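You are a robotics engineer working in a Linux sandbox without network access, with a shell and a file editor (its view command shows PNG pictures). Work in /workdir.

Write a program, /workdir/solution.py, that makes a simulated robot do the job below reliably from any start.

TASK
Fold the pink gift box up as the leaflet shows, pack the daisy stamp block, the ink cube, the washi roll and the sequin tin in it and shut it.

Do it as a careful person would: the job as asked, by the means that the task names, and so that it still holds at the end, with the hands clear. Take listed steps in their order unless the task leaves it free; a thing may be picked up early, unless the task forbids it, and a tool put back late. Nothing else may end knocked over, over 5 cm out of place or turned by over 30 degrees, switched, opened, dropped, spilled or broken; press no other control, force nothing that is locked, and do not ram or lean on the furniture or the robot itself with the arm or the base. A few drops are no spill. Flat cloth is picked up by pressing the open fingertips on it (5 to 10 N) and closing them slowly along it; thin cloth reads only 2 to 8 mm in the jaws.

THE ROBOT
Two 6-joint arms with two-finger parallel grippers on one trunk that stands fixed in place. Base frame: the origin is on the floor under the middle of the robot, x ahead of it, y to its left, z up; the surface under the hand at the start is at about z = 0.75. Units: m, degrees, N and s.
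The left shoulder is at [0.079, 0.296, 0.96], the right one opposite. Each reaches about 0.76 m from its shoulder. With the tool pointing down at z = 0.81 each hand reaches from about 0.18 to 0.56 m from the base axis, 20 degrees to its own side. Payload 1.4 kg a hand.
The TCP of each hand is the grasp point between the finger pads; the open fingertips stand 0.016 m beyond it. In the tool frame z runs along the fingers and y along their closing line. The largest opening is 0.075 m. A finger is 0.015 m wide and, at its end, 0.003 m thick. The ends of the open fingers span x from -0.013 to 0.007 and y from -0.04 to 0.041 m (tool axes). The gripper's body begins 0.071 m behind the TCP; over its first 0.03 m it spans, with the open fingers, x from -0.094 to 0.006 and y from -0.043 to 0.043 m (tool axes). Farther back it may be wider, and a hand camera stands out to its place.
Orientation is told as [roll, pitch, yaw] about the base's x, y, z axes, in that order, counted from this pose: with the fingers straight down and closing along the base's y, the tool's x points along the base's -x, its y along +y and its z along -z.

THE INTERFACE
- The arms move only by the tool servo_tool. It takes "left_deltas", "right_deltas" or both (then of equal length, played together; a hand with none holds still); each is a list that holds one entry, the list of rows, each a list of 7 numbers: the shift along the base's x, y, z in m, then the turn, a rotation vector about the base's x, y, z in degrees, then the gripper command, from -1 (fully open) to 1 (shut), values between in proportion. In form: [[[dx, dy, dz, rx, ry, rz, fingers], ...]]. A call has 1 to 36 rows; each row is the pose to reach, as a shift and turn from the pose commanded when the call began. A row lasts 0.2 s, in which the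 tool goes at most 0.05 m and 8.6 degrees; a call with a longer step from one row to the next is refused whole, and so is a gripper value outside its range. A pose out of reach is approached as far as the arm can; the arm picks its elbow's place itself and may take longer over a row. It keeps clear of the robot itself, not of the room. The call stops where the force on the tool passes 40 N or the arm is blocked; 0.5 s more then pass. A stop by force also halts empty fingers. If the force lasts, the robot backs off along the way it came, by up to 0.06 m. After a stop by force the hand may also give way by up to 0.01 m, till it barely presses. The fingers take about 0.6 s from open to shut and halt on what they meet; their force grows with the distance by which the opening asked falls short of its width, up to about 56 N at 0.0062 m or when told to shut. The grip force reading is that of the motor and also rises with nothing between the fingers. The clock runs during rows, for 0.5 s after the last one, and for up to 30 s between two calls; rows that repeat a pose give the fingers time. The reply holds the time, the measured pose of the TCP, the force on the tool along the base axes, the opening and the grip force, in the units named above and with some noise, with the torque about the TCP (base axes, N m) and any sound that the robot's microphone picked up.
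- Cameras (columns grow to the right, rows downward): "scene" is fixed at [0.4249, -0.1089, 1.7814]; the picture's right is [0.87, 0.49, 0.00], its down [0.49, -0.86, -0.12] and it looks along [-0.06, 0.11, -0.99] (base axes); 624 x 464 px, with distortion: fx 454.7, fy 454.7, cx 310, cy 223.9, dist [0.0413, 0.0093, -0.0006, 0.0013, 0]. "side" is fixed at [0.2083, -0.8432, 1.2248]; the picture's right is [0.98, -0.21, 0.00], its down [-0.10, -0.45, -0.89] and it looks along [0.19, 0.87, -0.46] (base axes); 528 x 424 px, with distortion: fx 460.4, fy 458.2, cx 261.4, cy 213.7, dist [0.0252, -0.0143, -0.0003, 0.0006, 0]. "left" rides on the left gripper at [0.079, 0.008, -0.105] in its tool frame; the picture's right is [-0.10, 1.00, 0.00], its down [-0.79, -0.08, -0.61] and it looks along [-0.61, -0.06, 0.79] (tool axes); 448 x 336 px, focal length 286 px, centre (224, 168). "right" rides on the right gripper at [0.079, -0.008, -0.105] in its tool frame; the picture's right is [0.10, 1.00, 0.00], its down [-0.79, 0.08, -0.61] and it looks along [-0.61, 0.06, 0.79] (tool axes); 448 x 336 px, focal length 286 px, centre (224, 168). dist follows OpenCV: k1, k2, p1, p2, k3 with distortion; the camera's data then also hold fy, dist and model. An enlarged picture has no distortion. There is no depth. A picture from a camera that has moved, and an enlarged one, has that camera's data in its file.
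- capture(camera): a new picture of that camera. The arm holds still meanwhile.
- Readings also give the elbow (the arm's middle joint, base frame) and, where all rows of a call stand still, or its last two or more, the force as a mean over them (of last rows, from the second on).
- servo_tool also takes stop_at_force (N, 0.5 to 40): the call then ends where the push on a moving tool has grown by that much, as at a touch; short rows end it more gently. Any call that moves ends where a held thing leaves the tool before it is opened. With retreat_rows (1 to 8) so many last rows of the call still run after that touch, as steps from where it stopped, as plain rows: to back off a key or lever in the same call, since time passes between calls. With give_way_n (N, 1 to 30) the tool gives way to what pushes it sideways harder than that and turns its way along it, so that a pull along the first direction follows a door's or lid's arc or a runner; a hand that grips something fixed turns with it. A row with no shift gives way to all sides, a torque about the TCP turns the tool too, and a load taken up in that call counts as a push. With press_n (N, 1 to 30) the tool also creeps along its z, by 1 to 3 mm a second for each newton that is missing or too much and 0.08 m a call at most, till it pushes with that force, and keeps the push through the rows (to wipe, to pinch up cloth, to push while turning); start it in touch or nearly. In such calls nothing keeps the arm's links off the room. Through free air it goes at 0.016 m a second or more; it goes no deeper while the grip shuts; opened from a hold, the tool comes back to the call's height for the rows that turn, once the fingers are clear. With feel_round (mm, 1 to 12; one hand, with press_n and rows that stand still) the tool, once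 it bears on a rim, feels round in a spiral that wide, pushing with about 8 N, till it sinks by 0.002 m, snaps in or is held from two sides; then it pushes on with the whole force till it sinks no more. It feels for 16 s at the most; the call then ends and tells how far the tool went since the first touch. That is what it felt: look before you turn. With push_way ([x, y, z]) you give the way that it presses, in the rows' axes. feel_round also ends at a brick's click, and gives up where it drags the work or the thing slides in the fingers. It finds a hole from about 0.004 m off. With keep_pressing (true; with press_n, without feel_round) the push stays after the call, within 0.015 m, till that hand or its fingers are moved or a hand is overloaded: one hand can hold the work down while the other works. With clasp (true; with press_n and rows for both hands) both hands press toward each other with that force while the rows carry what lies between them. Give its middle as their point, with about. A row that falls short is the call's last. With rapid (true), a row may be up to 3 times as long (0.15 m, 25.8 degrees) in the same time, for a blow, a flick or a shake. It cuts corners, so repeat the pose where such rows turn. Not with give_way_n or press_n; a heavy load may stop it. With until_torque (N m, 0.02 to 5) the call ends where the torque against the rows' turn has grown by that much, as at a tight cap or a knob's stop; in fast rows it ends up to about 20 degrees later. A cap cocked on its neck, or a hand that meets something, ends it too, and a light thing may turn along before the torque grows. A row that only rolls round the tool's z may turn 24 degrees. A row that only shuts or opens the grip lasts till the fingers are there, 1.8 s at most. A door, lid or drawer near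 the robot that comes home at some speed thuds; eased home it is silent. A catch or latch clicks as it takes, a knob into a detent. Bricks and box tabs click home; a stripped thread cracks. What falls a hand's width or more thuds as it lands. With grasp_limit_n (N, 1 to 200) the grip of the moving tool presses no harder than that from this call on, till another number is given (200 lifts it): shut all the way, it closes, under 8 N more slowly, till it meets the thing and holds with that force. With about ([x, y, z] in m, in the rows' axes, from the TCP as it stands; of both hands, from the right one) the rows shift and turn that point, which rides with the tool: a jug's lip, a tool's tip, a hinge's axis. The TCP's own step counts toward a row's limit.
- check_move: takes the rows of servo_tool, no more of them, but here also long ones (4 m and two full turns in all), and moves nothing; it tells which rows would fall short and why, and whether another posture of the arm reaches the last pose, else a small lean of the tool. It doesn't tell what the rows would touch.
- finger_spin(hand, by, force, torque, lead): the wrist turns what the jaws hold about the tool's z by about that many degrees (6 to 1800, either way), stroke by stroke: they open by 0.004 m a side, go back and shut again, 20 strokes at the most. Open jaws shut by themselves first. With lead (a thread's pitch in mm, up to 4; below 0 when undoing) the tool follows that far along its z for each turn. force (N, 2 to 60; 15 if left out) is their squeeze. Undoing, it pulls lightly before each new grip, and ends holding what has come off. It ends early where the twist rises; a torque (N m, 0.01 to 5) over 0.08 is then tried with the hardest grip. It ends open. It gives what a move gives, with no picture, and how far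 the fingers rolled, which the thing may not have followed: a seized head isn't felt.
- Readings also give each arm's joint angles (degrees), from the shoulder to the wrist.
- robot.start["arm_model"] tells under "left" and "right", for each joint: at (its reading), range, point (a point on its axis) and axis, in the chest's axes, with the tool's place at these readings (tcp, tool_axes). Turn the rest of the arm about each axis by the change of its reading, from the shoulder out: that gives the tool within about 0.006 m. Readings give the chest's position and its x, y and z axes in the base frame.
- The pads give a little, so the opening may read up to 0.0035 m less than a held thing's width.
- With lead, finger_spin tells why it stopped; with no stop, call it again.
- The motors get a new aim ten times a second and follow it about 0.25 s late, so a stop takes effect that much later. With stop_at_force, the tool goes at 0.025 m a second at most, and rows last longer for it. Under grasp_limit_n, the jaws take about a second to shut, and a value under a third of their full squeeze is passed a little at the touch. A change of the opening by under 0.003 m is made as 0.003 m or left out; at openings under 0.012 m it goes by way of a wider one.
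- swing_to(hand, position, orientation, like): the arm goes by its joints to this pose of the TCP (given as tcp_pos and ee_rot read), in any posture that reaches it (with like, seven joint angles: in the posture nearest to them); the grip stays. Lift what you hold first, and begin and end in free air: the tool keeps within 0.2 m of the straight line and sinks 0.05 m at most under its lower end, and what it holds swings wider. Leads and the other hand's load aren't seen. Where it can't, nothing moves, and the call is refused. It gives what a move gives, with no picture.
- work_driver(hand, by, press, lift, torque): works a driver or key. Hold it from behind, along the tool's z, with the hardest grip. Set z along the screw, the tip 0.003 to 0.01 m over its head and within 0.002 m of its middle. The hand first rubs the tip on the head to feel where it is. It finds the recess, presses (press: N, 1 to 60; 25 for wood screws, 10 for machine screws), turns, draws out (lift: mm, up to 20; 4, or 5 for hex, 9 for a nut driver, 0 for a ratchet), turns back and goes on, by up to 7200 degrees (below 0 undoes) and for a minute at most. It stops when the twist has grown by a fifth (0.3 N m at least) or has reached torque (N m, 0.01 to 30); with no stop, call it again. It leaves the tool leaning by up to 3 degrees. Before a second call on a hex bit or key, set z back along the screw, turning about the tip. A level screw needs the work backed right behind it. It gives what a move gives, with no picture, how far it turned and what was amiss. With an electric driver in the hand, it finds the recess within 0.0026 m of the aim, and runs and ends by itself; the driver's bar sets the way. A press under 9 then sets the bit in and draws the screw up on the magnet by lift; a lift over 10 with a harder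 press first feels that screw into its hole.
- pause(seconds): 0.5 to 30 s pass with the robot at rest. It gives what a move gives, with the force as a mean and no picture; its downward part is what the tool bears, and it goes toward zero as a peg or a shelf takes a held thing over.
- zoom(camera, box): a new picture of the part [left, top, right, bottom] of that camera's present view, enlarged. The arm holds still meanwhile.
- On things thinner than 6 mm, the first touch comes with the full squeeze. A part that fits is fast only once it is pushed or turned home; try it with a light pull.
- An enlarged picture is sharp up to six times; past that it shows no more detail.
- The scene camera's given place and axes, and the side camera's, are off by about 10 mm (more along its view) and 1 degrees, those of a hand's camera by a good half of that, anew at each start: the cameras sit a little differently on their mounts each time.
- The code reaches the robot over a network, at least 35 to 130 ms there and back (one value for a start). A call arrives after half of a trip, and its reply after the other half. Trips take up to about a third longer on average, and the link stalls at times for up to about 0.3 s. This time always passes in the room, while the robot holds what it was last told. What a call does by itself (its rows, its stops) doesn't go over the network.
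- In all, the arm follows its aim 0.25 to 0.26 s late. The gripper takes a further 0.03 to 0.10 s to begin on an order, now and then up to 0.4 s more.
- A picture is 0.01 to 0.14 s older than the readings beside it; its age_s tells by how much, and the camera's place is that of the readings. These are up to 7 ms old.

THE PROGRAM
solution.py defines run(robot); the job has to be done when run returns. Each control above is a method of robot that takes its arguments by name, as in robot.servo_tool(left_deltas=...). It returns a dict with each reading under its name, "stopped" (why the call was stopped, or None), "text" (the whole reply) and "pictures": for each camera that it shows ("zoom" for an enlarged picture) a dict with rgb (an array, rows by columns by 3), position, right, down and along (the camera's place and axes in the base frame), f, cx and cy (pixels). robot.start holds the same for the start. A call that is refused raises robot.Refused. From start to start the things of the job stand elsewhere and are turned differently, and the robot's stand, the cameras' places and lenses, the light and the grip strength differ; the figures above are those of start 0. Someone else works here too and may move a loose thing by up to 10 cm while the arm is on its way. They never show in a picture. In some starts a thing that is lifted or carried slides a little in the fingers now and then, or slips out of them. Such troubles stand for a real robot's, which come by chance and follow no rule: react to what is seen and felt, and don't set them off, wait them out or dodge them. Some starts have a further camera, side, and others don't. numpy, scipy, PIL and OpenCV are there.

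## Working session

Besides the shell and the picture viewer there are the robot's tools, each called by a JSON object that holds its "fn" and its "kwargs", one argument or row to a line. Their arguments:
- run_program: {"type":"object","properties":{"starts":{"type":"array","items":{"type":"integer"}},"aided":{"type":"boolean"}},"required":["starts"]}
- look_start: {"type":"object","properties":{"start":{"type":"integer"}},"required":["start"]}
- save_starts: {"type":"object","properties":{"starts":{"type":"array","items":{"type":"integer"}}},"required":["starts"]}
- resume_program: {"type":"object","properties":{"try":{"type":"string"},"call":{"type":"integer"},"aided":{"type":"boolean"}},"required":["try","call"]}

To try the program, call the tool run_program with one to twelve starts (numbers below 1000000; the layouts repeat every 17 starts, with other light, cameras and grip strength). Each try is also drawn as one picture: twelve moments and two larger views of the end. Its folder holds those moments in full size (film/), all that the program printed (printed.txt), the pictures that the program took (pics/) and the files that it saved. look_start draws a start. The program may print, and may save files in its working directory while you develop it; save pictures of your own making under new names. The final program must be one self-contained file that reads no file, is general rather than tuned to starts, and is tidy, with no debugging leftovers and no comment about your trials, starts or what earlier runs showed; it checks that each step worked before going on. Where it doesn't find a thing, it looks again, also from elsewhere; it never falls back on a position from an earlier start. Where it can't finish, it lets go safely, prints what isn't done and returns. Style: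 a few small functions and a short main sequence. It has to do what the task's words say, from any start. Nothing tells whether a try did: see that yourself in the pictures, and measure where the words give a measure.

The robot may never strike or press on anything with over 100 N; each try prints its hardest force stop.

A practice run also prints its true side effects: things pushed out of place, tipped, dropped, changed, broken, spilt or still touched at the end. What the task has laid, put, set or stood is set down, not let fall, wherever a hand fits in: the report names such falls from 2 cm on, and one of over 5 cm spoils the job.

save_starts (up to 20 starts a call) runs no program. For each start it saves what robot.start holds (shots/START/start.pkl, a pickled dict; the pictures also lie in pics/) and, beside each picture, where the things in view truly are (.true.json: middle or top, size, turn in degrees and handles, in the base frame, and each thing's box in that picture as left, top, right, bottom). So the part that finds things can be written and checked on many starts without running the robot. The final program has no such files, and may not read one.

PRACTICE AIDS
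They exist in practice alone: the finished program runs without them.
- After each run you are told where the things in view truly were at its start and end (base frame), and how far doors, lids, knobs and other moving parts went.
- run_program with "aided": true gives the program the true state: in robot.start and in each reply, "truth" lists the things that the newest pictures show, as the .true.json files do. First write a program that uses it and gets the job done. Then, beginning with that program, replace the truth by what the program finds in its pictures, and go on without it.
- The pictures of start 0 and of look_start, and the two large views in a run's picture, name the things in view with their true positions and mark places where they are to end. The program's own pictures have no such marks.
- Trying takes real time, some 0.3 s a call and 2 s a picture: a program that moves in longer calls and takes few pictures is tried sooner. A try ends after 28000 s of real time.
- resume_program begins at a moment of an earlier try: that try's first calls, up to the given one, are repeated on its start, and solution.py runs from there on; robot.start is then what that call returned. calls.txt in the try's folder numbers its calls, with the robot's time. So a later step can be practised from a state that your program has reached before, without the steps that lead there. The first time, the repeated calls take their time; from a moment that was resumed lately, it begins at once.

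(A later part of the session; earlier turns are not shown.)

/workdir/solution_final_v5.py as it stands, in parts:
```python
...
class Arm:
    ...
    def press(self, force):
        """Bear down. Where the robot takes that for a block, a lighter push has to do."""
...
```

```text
truly, at the start (base frame, m): pink gift box middle [0.389, -0.09, 0.751], turned 149.0 degrees; daisy stamp block middle [0.49, 0.223, 0.768], turned -167.0 degrees; pink gift box inside top [0.388, -0.092, 0.753], turned 149.0 degrees; ink cube middle [0.411, 0.211, 0.768], turned -177.0 degrees; washi roll middle [0.476, 0.312, 0.768], turned 9.0 degrees; sequin tin middle [0.397, 0.3, 0.767], turned -161.0 degrees; pink gift box right side middle [0.286, -0.027, 0.751], turned to 0.0 degrees (shut 90.0, open 0.0); order board middle [0.443, 0.262, 0.754], turned -171.0 degrees; pink gift box right back ear middle [0.229, -0.122, 0.751], turned to 0.0 degrees (shut 90.0, open 0.0); pink gift box right front ear middle [0.345, 0.069, 0.751], turned to -0.0 degrees (shut 90.0, open 0.0); pink gift box back wall middle [0.331, -0.185, 0.751], turned to -0.0 degrees (shut 90.0, open 0.0); pink gift box right lid wing middle [0.18, -0.22, 0.751], turned to 0.0 degrees (shut 90.0, open 0.0); pink gift box front wall middle [0.447, 0.004, 0.751], turned to -0.0 degrees (shut 90.0, open 0.0); pink gift box inner wall middle [0.475, 0.051, 0.751], turned to -0.0 degrees (shut 90.0, open 0.0); pink gift box lid middle [0.276, -0.275, 0.751], turned to -0.0 degrees (shut 90.0, open 0.0); pink gift box wall top middle [0.461, 0.028, 0.751], turned to -0.0 degrees (shut 90.0, open 0.0)
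truly, at the end (base frame, m): pink gift box middle [0.4, -0.132, 0.751], turned -180.0 degrees; daisy stamp block middle [0.356, -0.17, 0.763], turned 180.0 degrees; pink gift box inside top [0.4, -0.133, 0.753], turned -180.0 degrees; ink cube middle [0.438, -0.158, 0.763], turned 105.0 degrees; washi roll middle [0.358, -0.1, 0.763], turned -66.0 degrees; sequin tin middle [0.438, -0.107, 0.762], turned 148.0 degrees; pink gift box right back ear middle [0.331, -0.215, 0.776], turned to 89.4 degrees (shut 90.0, open 0.0); pink gift box back wall middle [0.4, -0.219, 0.776], turned to 87.5 degrees (shut 90.0, open 0.0); order board middle [0.441, 0.261, 0.754], turned -172.0 degrees; pink gift box left back ear middle [0.47, -0.215, 0.775], turned to 89.4 degrees (shut 90.0, open 0.0); pink gift box right lid wing middle [0.309, -0.137, 0.777], turned to 92.6 degrees (shut 90.0, open 0.0); pink gift box right side middle [0.303, -0.132, 0.776], turned to 89.8 degrees (shut 90.0, open 0.0)
truly, parts that move: pink gift box right side turns from 90 (shut) to 0 (open) degrees: 0 at the start, 0 to 145.1 on the way, 89.8 at the end; pink gift box right back ear turns from 90 (shut) to 0 (open) degrees: 0 at the start, -25.2 to 146.4 on the way, 89.4 at the end; pink gift box right front ear turns from 90 (shut) to 0 (open) degrees: -0 at the start, -25.2 to 150.7 on the way, 89.6 at the end; pink gift box back wall turns from 90 (shut) to 0 (open) degrees: -0 at the start, -0.6 to 90.5 on the way, 87.5 at the end; pink gift box right lid wing turns from 90 (shut) to 0 (open) degrees: 0 at the start, 0 to 155.3 on the way, 92.6 at the end; pink gift box front wall turns from 90 (shut) to 0 (open) degrees: -0 at the start, -0.1 to 90.7 on the way, 89.4 at the end; pink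 gift box inner wall turns from 90 (shut) to 0 (open) degrees: -0 at the start, -0 to 108.7 on the way, 84.4 at the end; pink gift box lid turns from 90 (shut) to 0 (open) degrees: -0 at the start, -0.6 to 94.8 on the way, 94.8 at the end
The box is folded, packed and shut.

start 190: the program ran to its end; ended at 1835 s after 778 calls; force stops 0; side effects: none; picture: runs/142_start190/film.png
truly, at the start (base frame, m): pink gift box middle [0.552, -0.21, 0.751], turned 159.0 degrees; daisy stamp block middle [0.492, 0.154, 0.768], turned -45.0 degrees; pink gift box inside top [0.551, -0.212, 0.753], turned 159.0 degrees; ink cube middle [0.544, 0.093, 0.768], turned -55.0 degrees; washi roll middle [0.424, 0.095, 0.768], turned 131.0 degrees; sequin tin middle [0.476, 0.034, 0.767], turned -39.0 degrees; pink gift box right back ear middle [0.4, -0.27, 0.751], turned to 0.0 degrees (shut 90.0, open 0.0); pink gift box right side middle [0.439, -0.167, 0.751], turned to 0.0 degrees (shut 90.0, open 0.0); pink gift box right lid wing middle [0.37, -0.375, 0.751], turned to 0.0 degrees (shut 90.0, open 0.0); pink gift box right front ear middle [0.479, -0.062, 0.751], turned to -0.0 degrees (shut 90.0, open 0.0); pink gift box back wall middle [0.512, -0.313, 0.751], turned to -0.0 degrees (shut 90.0, open 0.0); pink gift box lid middle [0.475, -0.412, 0.751], turned to 0.0 degrees (shut 90.0, open 0.0); pink gift box front wall middle [0.591, -0.106, 0.751], turned to -0.0 degrees (shut 90.0, open 0.0); pink gift box wall top middle [0.601, -0.081, 0.751], turned to -0.0 degrees (shut 90.0, open 0.0); pink gift box inner wall middle [0.611, -0.056, 0.751], turned to 0.0 degrees (shut 90.0, open 0.0); pink gift box lid flap middle [0.439, -0.506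, 0.751], turned to 0.0 degrees (shut 90.0, open 0.0)
truly, at the end (base frame, m): pink gift box middle [0.417, -0.139, 0.751], turned -180.0 degrees; daisy stamp block middle [0.373, -0.173, 0.763], turned -90.0 degrees; pink gift box inside top [0.417, -0.141, 0.753], turned -180.0 degrees; ink cube middle [0.453, -0.17, 0.763], turned -60.0 degrees; washi roll middle [0.374, -0.111, 0.763], turned 81.0 degrees; sequin tin middle [0.453, -0.116, 0.762], turned -75.0 degrees; pink gift box right back ear middle [0.348, -0.223, 0.776], turned to 89.4 degrees (shut 90.0, open 0.0); pink gift box back wall middle [0.417, -0.227, 0.776], turned to 87.5 degrees (shut 90.0, open 0.0); pink gift box left back ear middle [0.487, -0.223, 0.776], turned to 89.4 degrees (shut 90.0, open 0.0); pink gift box right lid wing middle [0.326, -0.145, 0.777], turned to 92.8 degrees (shut 90.0, open 0.0); pink gift box right side middle [0.32, -0.14, 0.776], turned to 89.6 degrees (shut 90.0, open 0.0); pink gift box lid middle [0.417, -0.147, 0.796], turned to 94.8 degrees (shut 90.0, open 0.0)
truly, parts that move: pink gift box right back ear turns from 90 (shut) to 0 (open) degrees: 0 at the start, -22.6 to 149.9 on the way, 89.4 at the end; pink gift box right side turns from 90 (shut) to 0 (open) degrees: 0 at the start, 0 to 144.2 on the way, 89.6 at the end; pink gift box right lid wing turns from 90 (shut) to 0 (open) degrees: 0 at the start, 0 to 155.9 on the way, 92.8 at the end; pink gift box right front ear turns from 90 (shut) to 0 (open) degrees: -0 at the start, -22.7 to 148.2 on the way, 89.6 at the end; pink gift box back wall turns from 90 (shut) to 0 (open) degrees: -0 at the start, -0.4 to 90.5 on the way, 87.5 at the end; pink gift box lid turns from 90 (shut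) to 0 (open) degrees: 0 at the start, -0.5 to 94.8 on the way, 94.8 at the end; pink gift box front wall turns from 90 (shut) to 0 (open) degrees: -0 at the start, -0.1 to 90.8 on the way, 89.4 at the end; pink gift box wall top turns from 90 (shut) to 0 (open) degrees: -0 at the start, -0 to 98.4 on the way, 92.1 at the end
The box is folded, packed and shut.

start 191: the program ran to its end; ended at 1509 s after 635 calls; force stops 0; side effects: none; picture: runs/142_start191/film.png
truly, at the start (base frame, m): pink gift box middle [0.431, -0.19, 0.751], turned 141.0 degrees; daisy stamp block middle [0.361, 0.151, 0.768], turned 20.0 degrees; pink gift box inside top [0.43, -0.191, 0.753], turned 141.0 degrees; ink cube middle [0.438, 0.173, 0.768], turned 10.0 degrees; washi roll middle [0.386, 0.065, 0.768], turned -164.0 degrees; sequin tin middle [0.463, 0.087, 0.767], turned 26.0 degrees; pink gift box right side middle [0.338, -0.113, 0.751], turned to 0.0 degrees (shut 90.0, open 0.0); pink gift box right back ear middle [0.268, -0.198, 0.751], turned to 0.0 degrees (shut 90.0, open 0.0); pink gift box back wall middle [0.361, -0.275, 0.751], turned to -0.0 degrees (shut 90.0, open 0.0); pink gift box right front ear middle [0.41, -0.026, 0.751], turned to -0.0 degrees (shut 90.0, open 0.0); pink gift box right lid wing middle [0.206, -0.289, 0.751], turned to 0.0 degrees (shut 90.0, open 0.0); pink gift box front wall middle [0.502, -0.104, 0.751], turned to -0.0 degrees (shut 90.0, open 0.0); pink gift box lid middle [0.294, -0.357, 0.751], turned to -0.0 degrees (shut 90.0, open 0.0); pink gift box wall top middle [0.519, -0.083, 0.751], turned to -0.0 degrees (shut 90.0, open 0.0); pink gift box inner wall middle [0.536, -0.062, 0.751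], turned to -0.0 degrees (shut 90.0, open 0.0); pink gift box left side middle [0.524, -0.266, 0.751], turned to 0.0 degrees (shut 90.0, open 0.0)
truly, at the end (base frame, m): pink gift box middle [0.378, -0.14, 0.751], turned -179.0 degrees; daisy stamp block middle [0.339, -0.174, 0.763], turned 1.0 degrees; pink gift box inside top [0.378, -0.142, 0.753], turned -179.0 degrees; ink cube middle [0.42, -0.169, 0.763], turned -75.0 degrees; washi roll middle [0.341, -0.112, 0.763], turned 157.0 degrees; sequin tin middle [0.42, -0.111, 0.762], turned -24.0 degrees; pink gift box right back ear middle [0.309, -0.224, 0.776], turned to 89.4 degrees (shut 90.0, open 0.0); pink gift box back wall middle [0.379, -0.228, 0.776], turned to 87.5 degrees (shut 90.0, open 0.0); pink gift box left back ear middle [0.449, -0.223, 0.776], turned to 89.4 degrees (shut 90.0, open 0.0)
truly, parts that move: pink gift box right side turns from 90 (shut) to 0 (open) degrees: 0 at the start, 0 to 145.8 on the way, 89.8 at the end; pink gift box right back ear turns from 90 (shut) to 0 (open) degrees: 0 at the start, -27.1 to 150.1 on the way, 89.4 at the end; pink gift box back wall turns from 90 (shut) to 0 (open) degrees: -0 at the start, -0.8 to 90.5 on the way, 87.5 at the end; pink gift box right front ear turns from 90 (shut) to 0 (open) degrees: -0 at the start, -27.2 to 147.3 on the way, 89.6 at the end; pink gift box right lid wing turns from 90 (shut) to 0 (open) degrees: 0 at the start, 0 to 154.1 on the way, 91.8 at the end; pink gift box front wall turns from 90 (shut) to 0 (open) degrees: -0 at the start, -0.1 to 90.6 on the way, 89.4 at the end; pink gift box lid turns from 90 (shut) to 0 (open) degrees: -0 at the start, -0.5 to 94.8 on the way, 94.8 at the end; pink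 gift box wall top turns from 90 (shut) to 0 (open) degrees: -0 at the start, -0 to 98.4 on the way, 94.8 at the end
The box is folded, packed and shut.

start 192: the program ran to its end; ended at 1660 s after 687 calls; force stops 0; side effects: none; picture: runs/142_start192/film.png
truly, at the start (base frame, m): pink gift box middle [0.486, -0.207, 0.751], turned 171.0 degrees; daisy stamp block middle [0.509, 0.186, 0.768], turned 39.0 degrees; pink gift box inside top [0.486, -0.208, 0.753], turned 171.0 degrees; ink cube middle [0.574, 0.232, 0.768], turned 29.0 degrees; washi roll middle [0.561, 0.112, 0.768], turned -145.0 degrees; sequin tin middle [0.626, 0.159, 0.767], turned 45.0 degrees; pink gift box right front ear middle [0.384, -0.077, 0.751], turned to -0.0 degrees (shut 90.0, open 0.0); pink gift box right side middle [0.367, -0.188, 0.751], turned to 0.0 degrees (shut 90.0, open 0.0); pink gift box front wall middle [0.503, -0.097, 0.751], turned to -0.0 degrees (shut 90.0, open 0.0); pink gift box wall top middle [0.507, -0.07, 0.751], turned to -0.0 degrees (shut 90.0, open 0.0); pink gift box inner wall middle [0.511, -0.043, 0.751], turned to 0.0 degrees (shut 90.0, open 0.0); pink gift box right back ear middle [0.35, -0.297, 0.751], turned to 0.0 degrees (shut 90.0, open 0.0); order board middle [0.568, 0.172, 0.754], turned 35.0 degrees; pink gift box back wall middle [0.469, -0.316, 0.751], turned to -0.0 degrees (shut 90.0, open 0.0); pink gift box left front ear middle [0.622, -0.113, 0.751], turned to -0.0 degrees (shut 90.0, open 0.0); pink gift box right lid wing middle [0.344, -0.407, 0.751], turned to 0.0 degrees (shut 90.0, open 0.0)
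truly, at the end (base frame, m): pink gift box middle [0.399, -0.128, 0.751], turned -179.0 degrees; daisy stamp block middle [0.359, -0.165, 0.763], turned 1.0 degrees; pink gift box inside top [0.399, -0.13, 0.753], turned -179.0 degrees; ink cube middle [0.44, -0.159, 0.763], turned 32.0 degrees; washi roll middle [0.358, -0.102, 0.763], turned 156.0 degrees; sequin tin middle [0.439, -0.102, 0.762], turned -10.0 degrees; pink gift box right back ear middle [0.331, -0.213, 0.776], turned to 89.7 degrees (shut 90.0, open 0.0); pink gift box back wall middle [0.401, -0.216, 0.776], turned to 87.5 degrees (shut 90.0, open 0.0); pink gift box left back ear middle [0.47, -0.21, 0.776], turned to 89.4 degrees (shut 90.0, open 0.0); pink gift box right lid wing middle [0.308, -0.135, 0.777], turned to 92.6 degrees (shut 90.0, open 0.0)
truly, parts that move: pink gift box right front ear turns from 90 (shut) to 0 (open) degrees: -0 at the start, -22.2 to 151.4 on the way, 89.6 at the end; pink gift box right side turns from 90 (shut) to 0 (open) degrees: 0 at the start, 0 to 144 on the way, 89.6 at the end; pink gift box front wall turns from 90 (shut) to 0 (open) degrees: -0 at the start, -0.1 to 90.9 on the way, 89.4 at the end; pink gift box wall top turns from 90 (shut) to 0 (open) degrees: -0 at the start, -0 to 98.3 on the way, 93.8 at the end; pink gift box inner wall turns from 90 (shut) to 0 (open) degrees: 0 at the start, 0 to 109.5 on the way, 85.4 at the end; pink gift box right back ear turns from 90 (shut) to 0 (open) degrees: 0 at the start, -22.1 to 153.8 on the way, 89.7 at the end; pink gift box back wall turns from 90 (shut) to 0 (open) degrees: -0 at the start, -0.4 to 90.6 on the way, 87.5 at the end; pink gift box left front ear turns from 90 (shut)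 to 0 (open) degrees: -0 at the start, -19.2 to 146.3 on the way, 89.6 at the end
The box is folded, packed and shut.

start 193: the program ran to its end; ended at 1551 s after 651 calls; force stops 0; side effects: none; picture: runs/142_start193/film.png
truly, at the start (base frame, m): pink gift box middle [0.411, -0.119, 0.751], turned -171.0 degrees; daisy stamp block middle [0.35, 0.221, 0.768], turned 65.0 degrees; pink gift box inside top [0.411, -0.12, 0.753], turned -171.0 degrees; ink cube middle [0.389, 0.291, 0.768], turned 55.0 degrees; washi roll middle [0.428, 0.177, 0.768], turned -119.0 degrees; sequin tin middle [0.467, 0.247, 0.767], turned 71.0 degrees; pink gift box right front ear middle [0.274, -0.027, 0.751], turned to -0.0 degrees (shut 90.0, open 0.0); pink gift box right side middle [0.292, -0.138, 0.751], turned to 0.0 degrees (shut 90.0, open 0.0); pink gift box front wall middle [0.394, -0.009, 0.751], turned to -0.0 degrees (shut 90.0, open 0.0); pink gift box wall top middle [0.389, 0.018, 0.751], turned to -0.0 degrees (shut 90.0, open 0.0); pink gift box inner wall middle [0.385, 0.044, 0.751], turned to 0.0 degrees (shut 90.0, open 0.0); order board middle [0.409, 0.234, 0.754], turned 61.0 degrees; pink gift box right back ear middle [0.309, -0.246, 0.751], turned to 0.0 degrees (shut 90.0, open 0.0); pink gift box back wall middle [0.428, -0.228, 0.751], turned to -0.0 degrees (shut 90.0, open 0.0); pink gift box left front ear middle [0.512, 0.011, 0.751], turned to -0.0 degrees (shut 90.0, open 0.0); pink gift box left side middle [0.53, -0.1, 0.751], turned to 0.0 degrees (shut 90.0, open 0.0)
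truly, at the end (base frame, m): pink gift box middle [0.388, -0.142, 0.751], turned -180.0 degrees; daisy stamp block middle [0.349, -0.174, 0.763], turned 2.0 degrees; pink gift box inside top [0.388, -0.144, 0.753], turned -180.0 degrees; ink cube middle [0.429, -0.173, 0.763], turned 1.0 degrees; washi roll middle [0.35, -0.113, 0.763], turned -171.0 degrees; sequin tin middle [0.428, -0.116, 0.762], turned 19.0 degrees; pink gift box right back ear middle [0.319, -0.226, 0.776], turned to 89.4 degrees (shut 90.0, open 0.0); pink gift box back wall middle [0.388, -0.23, 0.776], turned to 87.3 degrees (shut 90.0, open 0.0); order board middle [0.412, 0.241, 0.754], turned 63.0 degrees; pink gift box left back ear middle [0.458, -0.226, 0.775], turned to 89.4 degrees (shut 90.0, open 0.0); pink gift box right lid wing middle [0.297, -0.147, 0.781], turned to 92.4 degrees (shut 90.0, open 0.0); pink gift box right side middle [0.291, -0.143, 0.776], turned to 89.8 degrees (shut 90.0, open 0.0); pink gift box lid middle [0.388, -0.149, 0.8], turned to 92.3 degrees (shut 90.0, open 0.0)
truly, parts that move: pink gift box right front ear turns from 90 (shut) to 0 (open) degrees: -0 at the start, -24.8 to 149.9 on the way, 89.6 at the end; pink gift box right side turns from 90 (shut) to 0 (open) degrees: 0 at the start, 0 to 144.9 on the way, 89.8 at the end; pink gift box front wall turns from 90 (shut) to 0 (open) degrees: -0 at the start, -0.1 to 90.8 on the way, 89.4 at the end; pink gift box wall top turns from 90 (shut) to 0 (open) degrees: -0 at the start, -0 to 98.6 on the way, 94.6 at the end; pink gift box inner wall turns from 90 (shut) to 0 (open) degrees: 0 at the start, -0.8 to 109.5 on the way, 84.6 at the end; pink gift box right back ear turns from 90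 (shut) to 0 (open) degrees: 0 at the start, -24.7 to 147.8 on the way, 89.4 at the end; pink gift box back wall turns from 90 (shut) to 0 (open) degrees: -0 at the start, -0.2 to 90.5 on the way, 87.3 at the end; pink gift box left front ear turns from 90 (shut) to 0 (open) degrees: -0 at the start, -12.8 to 151.5 on the way, 89.6 at the end
The box is folded, packed and shut.

start 194: the program ran to its end; ended at 1914 s after 810 calls; force stops 0; side effects: none; picture: runs/142_start194/film.png
truly, at the start (base frame, m): pink gift box middle [0.435, -0.116, 0.751], turned 172.0 degrees; daisy stamp block middle [0.45, 0.257, 0.768], turned -80.0 degrees; pink gift box inside top [0.435, -0.117, 0.753], turned 172.0 degrees; ink cube middle [0.459, 0.177, 0.768], turned -90.0 degrees; washi roll middle [0.36, 0.246, 0.768], turned 96.0 degrees; sequin tin middle [0.369, 0.167, 0.767], turned -74.0 degrees; pink gift box right side middle [0.315, -0.098, 0.751], turned to 0.0 degrees (shut 90.0, open 0.0); pink gift box right front ear middle [0.332, 0.013, 0.751], turned to -0.0 degrees (shut 90.0, open 0.0); order board middle [0.409, 0.212, 0.754], turned -84.0 degrees; pink gift box right back ear middle [0.299, -0.207, 0.751], turned to 0.0 degrees (shut 90.0, open 0.0); pink gift box front wall middle [0.451, -0.006, 0.751], turned to -0.0 degrees (shut 90.0, open 0.0); pink gift box wall top middle [0.455, 0.021, 0.751], turned to -0.0 degrees (shut 90.0, open 0.0); pink gift box inner wall middle [0.459, 0.048, 0.751], turned to 0.0 degrees (shut 90.0, open 0.0); pink gift box back wall middle [0.419, -0.225, 0.751], turned to -0.0 degrees (shut 90.0, open 0.0); pink gift box right lid wing middle [0.293, -0.316, 0.751], turned to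 0.0 degrees (shut 90.0, open 0.0); pink gift box left side middle [0.554, -0.133, 0.751], turned to 0.0 degrees (shut 90.0, open 0.0)
truly, at the end (base frame, m): pink gift box middle [0.379, -0.146, 0.751], turned 180.0 degrees; daisy stamp block middle [0.34, -0.18, 0.763], turned 179.0 degrees; pink gift box inside top [0.379, -0.148, 0.753], turned 180.0 degrees; ink cube middle [0.415, -0.173, 0.763], turned -150.0 degrees; washi roll middle [0.338, -0.115, 0.763], turned 33.0 degrees; sequin tin middle [0.417, -0.117, 0.762], turned -133.0 degrees; pink gift box right back ear middle [0.309, -0.229, 0.776], turned to 89.4 degrees (shut 90.0, open 0.0); pink gift box back wall middle [0.379, -0.234, 0.776], turned to 87.6 degrees (shut 90.0, open 0.0); order board middle [0.41, 0.212, 0.754], turned -83.0 degrees; pink gift box left back ear middle [0.448, -0.23, 0.776], turned to 89.4 degrees (shut 90.0, open 0.0); pink gift box right lid wing middle [0.288, -0.15, 0.777], turned to 92.4 degrees (shut 90.0, open 0.0)
truly, parts that move: pink gift box right side turns from 90 (shut) to 0 (open) degrees: 0 at the start, 0 to 142.1 on the way, 89.6 at the end; pink gift box right front ear turns from 90 (shut) to 0 (open) degrees: -0 at the start, -17.1 to 151.8 on the way, 89.6 at the end; pink gift box right back ear turns from 90 (shut) to 0 (open) degrees: 0 at the start, -17 to 149.2 on the way, 89.4 at the end; pink gift box front wall turns from 90 (shut) to 0 (open) degrees: -0 at the start, -0.1 to 90.9 on the way, 89.4 at the end; pink gift box wall top turns from 90 (shut) to 0 (open) degrees: -0 at the start, -0 to 98.4 on the way, 92.2 at the end; pink gift box inner wall turns from 90 (shut) to 0 (open) degrees: 0 at the start, -1.1 to 108.3 on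 the way, 86.9 at the end; pink gift box back wall turns from 90 (shut) to 0 (open) degrees: -0 at the start, -0.3 to 90.5 on the way, 87.6 at the end; pink gift box right lid wing turns from 90 (shut) to 0 (open) degrees: 0 at the start, 0 to 154.8 on the way, 92.4 at the end
The box is folded, packed and shut.

start 195: the program ran to its end; ended at 1920 s after 789 calls; force stops 0; side effects: none; picture: runs/142_start195/film.png
truly, at the start (base frame, m): pink gift box middle [0.367, -0.228, 0.751], turned 179.0 degrees; daisy stamp block middle [0.442, 0.105, 0.768], turned -127.0 degrees; pink gift box inside top [0.367, -0.23, 0.753], turned 179.0 degrees; ink cube middle [0.39, 0.044, 0.768], turned -137.0 degrees; washi roll middle [0.374, 0.164, 0.768], turned 49.0 degrees; sequin tin middle [0.322, 0.103, 0.767], turned -121.0 degrees; pink gift box front wall middle [0.37, -0.117, 0.751], turned to -0.0 degrees (shut 90.0, open 0.0); pink gift box wall top middle [0.37, -0.09, 0.751], turned to -0.0 degrees (shut 90.0, open 0.0); pink gift box right side middle [0.247, -0.225, 0.751], turned to 0.0 degrees (shut 90.0, open 0.0); pink gift box right front ear middle [0.249, -0.113, 0.751], turned to -0.0 degrees (shut 90.0, open 0.0); pink gift box inner wall middle [0.371, -0.063, 0.751], turned to 0.0 degrees (shut 90.0, open 0.0); pink gift box left side middle [0.488, -0.231, 0.751], turned to 0.0 degrees (shut 90.0, open 0.0); pink gift box left front ear middle [0.49, -0.118, 0.751], turned to -0.0 degrees (shut 90.0, open 0.0); pink gift box back wall middle [0.365, -0.339, 0.751], turned to -0.0 degrees (shut 90.0, open 0.0); pink gift box right back ear middle [0.245, -0.336, 0.751], turned to 0.0 degrees (shut 90.0, open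 0.0); order board middle [0.382, 0.104, 0.754], turned -131.0 degrees
truly, at the end (base frame, m): pink gift box middle [0.385, -0.146, 0.751], turned -179.0 degrees; daisy stamp block middle [0.345, -0.18, 0.763], turned -179.0 degrees; pink gift box inside top [0.385, -0.148, 0.753], turned -179.0 degrees; ink cube middle [0.439, -0.191, 0.763], turned -164.0 degrees; washi roll middle [0.345, -0.116, 0.763], turned 1.0 degrees; sequin tin middle [0.425, -0.118, 0.762], turned -144.0 degrees; pink gift box right back ear middle [0.316, -0.23, 0.776], turned to 89.4 degrees (shut 90.0, open 0.0); pink gift box back wall middle [0.386, -0.234, 0.776], turned to 87.5 degrees (shut 90.0, open 0.0); pink gift box left back ear middle [0.455, -0.229, 0.776], turned to 89.4 degrees (shut 90.0, open 0.0); pink gift box right lid wing middle [0.293, -0.152, 0.777], turned to 91.8 degrees (shut 90.0, open 0.0); pink gift box right side middle [0.288, -0.147, 0.776], turned to 89.6 degrees (shut 90.0, open 0.0); pink gift box lid middle [0.385, -0.153, 0.796], turned to 94.8 degrees (shut 90.0, open 0.0); gift box leaflet middle [0.625, -0.327, 0.883], turned -88.0 degrees
truly, parts that move: pink gift box front wall turns from 90 (shut) to 0 (open) degrees: -0 at the start, -0.1 to 90.9 on the way, 89.4 at the end; pink gift box wall top turns from 90 (shut) to 0 (open) degrees: -0 at the start, -0 to 98.4 on the way, 92.8 at the end; pink gift box right side turns from 90 (shut) to 0 (open) degrees: 0 at the start, 0 to 143.2 on the way, 89.6 at the end; pink gift box right front ear turns from 90 (shut) to 0 (open) degrees: -0 at the start, -19.9 to 153.7 on the way, 89.6 at the end; pink gift box inner wall turns from 90 (shut) to 0 (open) degrees: 0 at the start,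 -1.3 to 109.1 on the way, 86.3 at the end; pink gift box left side turns from 90 (shut) to 0 (open) degrees: 0 at the start, 0 to 142.7 on the way, 89.5 at the end; pink gift box left front ear turns from 90 (shut) to 0 (open) degrees: -0 at the start, -18.7 to 151.7 on the way, 89.6 at the end; pink gift box back wall turns from 90 (shut) to 0 (open) degrees: -0 at the start, -0.5 to 90.5 on the way, 87.5 at the end
The box is folded, packed and shut.

start 196: the program ran to its end; ended at 1577 s after 673 calls; force stops 0; side effects: none; picture: runs/142_start196/film.png
truly, at the start (base frame, m): pink gift box middle [0.398, -0.153, 0.751], turned -177.0 degrees; daisy stamp block middle [0.499, 0.195, 0.768], turned -88.0 degrees; pink gift box inside top [0.398, -0.155, 0.753], turned -177.0 degrees; ink cube middle [0.497, 0.115, 0.768], turned -98.0 degrees; washi roll middle [0.409, 0.197, 0.768], turned 88.0 degrees; sequin tin middle [0.407, 0.117, 0.767], turned -82.0 degrees; pink gift box right side middle [0.278, -0.16, 0.751], turned to 0.0 degrees (shut 90.0, open 0.0); pink gift box right front ear middle [0.272, -0.048, 0.751], turned to -0.0 degrees (shut 90.0, open 0.0); pink gift box front wall middle [0.392, -0.043, 0.751], turned to -0.0 degrees (shut 90.0, open 0.0); pink gift box wall top middle [0.391, -0.015, 0.751], turned to -0.0 degrees (shut 90.0, open 0.0); pink gift box inner wall middle [0.389, 0.011, 0.751], turned to 0.0 degrees (shut 90.0, open 0.0); pink gift box right back ear middle [0.284, -0.27, 0.751], turned to 0.0 degrees (shut 90.0, open 0.0); pink gift box back wall middle [0.404, -0.264, 0.751], turned to -0.0 degrees (shut 90.0, open 0.0); order board middle [0.453, 0.156, 0.754], turned -92.0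 degrees; pink gift box left side middle [0.519, -0.147, 0.751], turned to 0.0 degrees (shut 90.0, open 0.0); pink gift box left front ear middle [0.513, -0.035, 0.751], turned to -0.0 degrees (shut 90.0, open 0.0)
truly, at the end (base frame, m): pink gift box middle [0.396, -0.139, 0.751], turned 179.0 degrees; daisy stamp block middle [0.357, -0.167, 0.763], turned -179.0 degrees; pink gift box inside top [0.395, -0.14, 0.753], turned 179.0 degrees; ink cube middle [0.433, -0.165, 0.763], turned -150.0 degrees; washi roll middle [0.356, -0.109, 0.763], turned 26.0 degrees; sequin tin middle [0.438, -0.105, 0.762], turned -135.0 degrees; pink gift box right back ear middle [0.324, -0.221, 0.776], turned to 89.4 degrees (shut 90.0, open 0.0); pink gift box back wall middle [0.394, -0.226, 0.776], turned to 87.7 degrees (shut 90.0, open 0.0); pink gift box left back ear middle [0.464, -0.223, 0.776], turned to 89.4 degrees (shut 90.0, open 0.0); pink gift box right lid wing middle [0.305, -0.141, 0.778], turned to 93.9 degrees (shut 90.0, open 0.0); pink gift box right side middle [0.299, -0.137, 0.776], turned to 89.6 degrees (shut 90.0, open 0.0)
truly, parts that move: pink gift box right side turns from 90 (shut) to 0 (open) degrees: 0 at the start, 0 to 145.1 on the way, 89.6 at the end; pink gift box right front ear turns from 90 (shut) to 0 (open) degrees: -0 at the start, -25.1 to 150.2 on the way, 89.6 at the end; pink gift box front wall turns from 90 (shut) to 0 (open) degrees: -0 at the start, -0.1 to 90.8 on the way, 89.4 at the end; pink gift box wall top turns from 90 (shut) to 0 (open) degrees: -0 at the start, -0 to 98.4 on the way, 92.4 at the end; pink gift box inner wall turns from 90 (shut) to 0 (open) degrees: 0 at the start, 0 to 109.6 on the way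, 86.7 at the end; pink gift box right back ear turns from 90 (shut) to 0 (open) degrees: 0 at the start, -25.1 to 151 on the way, 89.4 at the end; pink gift box back wall turns from 90 (shut) to 0 (open) degrees: -0 at the start, -0.3 to 90.5 on the way, 87.7 at the end; pink gift box left side turns from 90 (shut) to 0 (open) degrees: 0 at the start, 0 to 141.6 on the way, 89.5 at the end
The box is folded, packed and shut.

start 197: the program ran to its end; ended at 1581 s after 685 calls; force stops 0; side effects: none; picture: runs/142_start197/film.png
truly, at the start (base frame, m): pink gift box middle [0.477, -0.131, 0.751], turned 176.0 degrees; daisy stamp block middle [0.346, 0.181, 0.768], turned 109.0 degrees; pink gift box inside top [0.477, -0.133, 0.753], turned 176.0 degrees; ink cube middle [0.326, 0.258, 0.768], turned 99.0 degrees; washi roll middle [0.433, 0.203, 0.768], turned -75.0 degrees; sequin tin middle [0.413, 0.281, 0.767], turned 115.0 degrees; pink gift box right side middle [0.357, -0.123, 0.751], turned to 0.0 degrees (shut 90.0, open 0.0); pink gift box right front ear middle [0.365, -0.011, 0.751], turned to -0.0 degrees (shut 90.0, open 0.0); order board middle [0.38, 0.231, 0.754], turned 105.0 degrees; pink gift box right back ear middle [0.349, -0.233, 0.751], turned to 0.0 degrees (shut 90.0, open 0.0); pink gift box front wall middle [0.485, -0.021, 0.751], turned to -0.0 degrees (shut 90.0, open 0.0); pink gift box wall top middle [0.487, 0.007, 0.751], turned to -0.0 degrees (shut 90.0, open 0.0); pink gift box inner wall middle [0.489, 0.034, 0.751], turned to 0.0 degrees (shut 90.0, open 0.0); pink gift box back wall middle [0.469, -0.242, 0.751], turned to -0.0 degrees (shut 90.0, open 0.0); pink gift box right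 lid wing middle [0.351, -0.342, 0.751], turned to 0.0 degrees (shut 90.0, open 0.0); pink gift box lid middle [0.462, -0.347, 0.751], turned to 0.0 degrees (shut 90.0, open 0.0)
truly, at the end (base frame, m): pink gift box middle [0.375, -0.15, 0.751], turned -180.0 degrees; daisy stamp block middle [0.34, -0.181, 0.763], turned 91.0 degrees; pink gift box inside top [0.375, -0.152, 0.753], turned -180.0 degrees; ink cube middle [0.418, -0.176, 0.763], turned 30.0 degrees; washi roll middle [0.339, -0.121, 0.763], turned -145.0 degrees; sequin tin middle [0.418, -0.117, 0.762], turned 34.0 degrees; pink gift box right back ear middle [0.306, -0.234, 0.776], turned to 89.4 degrees (shut 90.0, open 0.0); order board middle [0.38, 0.23, 0.754], turned 105.0 degrees; pink gift box back wall middle [0.376, -0.237, 0.776], turned to 87.5 degrees (shut 90.0, open 0.0); pink gift box left back ear middle [0.445, -0.233, 0.776], turned to 89.4 degrees (shut 90.0, open 0.0)
truly, parts that move: pink gift box right side turns from 90 (shut) to 0 (open) degrees: 0 at the start, 0 to 143.6 on the way, 89.6 at the end; pink gift box right front ear turns from 90 (shut) to 0 (open) degrees: -0 at the start, -21.1 to 147.1 on the way, 89.6 at the end; pink gift box right back ear turns from 90 (shut) to 0 (open) degrees: 0 at the start, -21 to 153.1 on the way, 89.4 at the end; pink gift box front wall turns from 90 (shut) to 0 (open) degrees: -0 at the start, -0.1 to 90.8 on the way, 89.4 at the end; pink gift box wall top turns from 90 (shut) to 0 (open) degrees: -0 at the start, -0 to 98.6 on the way, 90.3 at the end; pink gift box inner wall turns from 90 (shut) to 0 (open) degrees: 0 at the start, -0.1 to 110.8 on the way, 88.8 at the end; pink gift box back wall turns from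 90 (shut) to 0 (open) degrees: -0 at the start, -0.4 to 90.5 on the way, 87.5 at the end; pink gift box right lid wing turns from 90 (shut) to 0 (open) degrees: 0 at the start, 0 to 154 on the way, 91.7 at the end
The box is folded, packed and shut.
```

```bash
cd /workdir
python3 - 142 < endm.py; cat endm.py; ls runs/142_start187/film
```

```text
import pickle,cv2,numpy as np,glob,sys
ims=[]
for r in sorted(glob.glob(f'/workdir/runs/{sys.argv[1]}_*')):
    row=[]
    for pat in ('zoom','left'):
        f=sorted(glob.glob(f'{r}/pics/*_{pat}.png'),key=lambda s:int(s.split('/')[-1].split('_')[0]))[-1]
        im=cv2.imread(f); im=cv2.resize(im,(330,280),interpolation=cv2.INTER_AREA); row.append(im)
    im=np.hstack(row); cv2.putText(im,r.split('start')[-1],(5,22),0,0.8,(0,255,255),2); ims.append(im)
while len(ims)%3: ims.append(0*ims[0])
cv2.imwrite('/workdir/v1.png',np.vstack([np.hstack(ims[i:i+3]) for i in range(0,len(ims),3)]))
00_0s.png
01_46s.png
02_101s.png
03_188s.png
04_283s.png
05_415s.png
06_579s.png
07_800s.png
08_1048s.png
09_1294s.png
10_1518s.png
11_1694s.png
```

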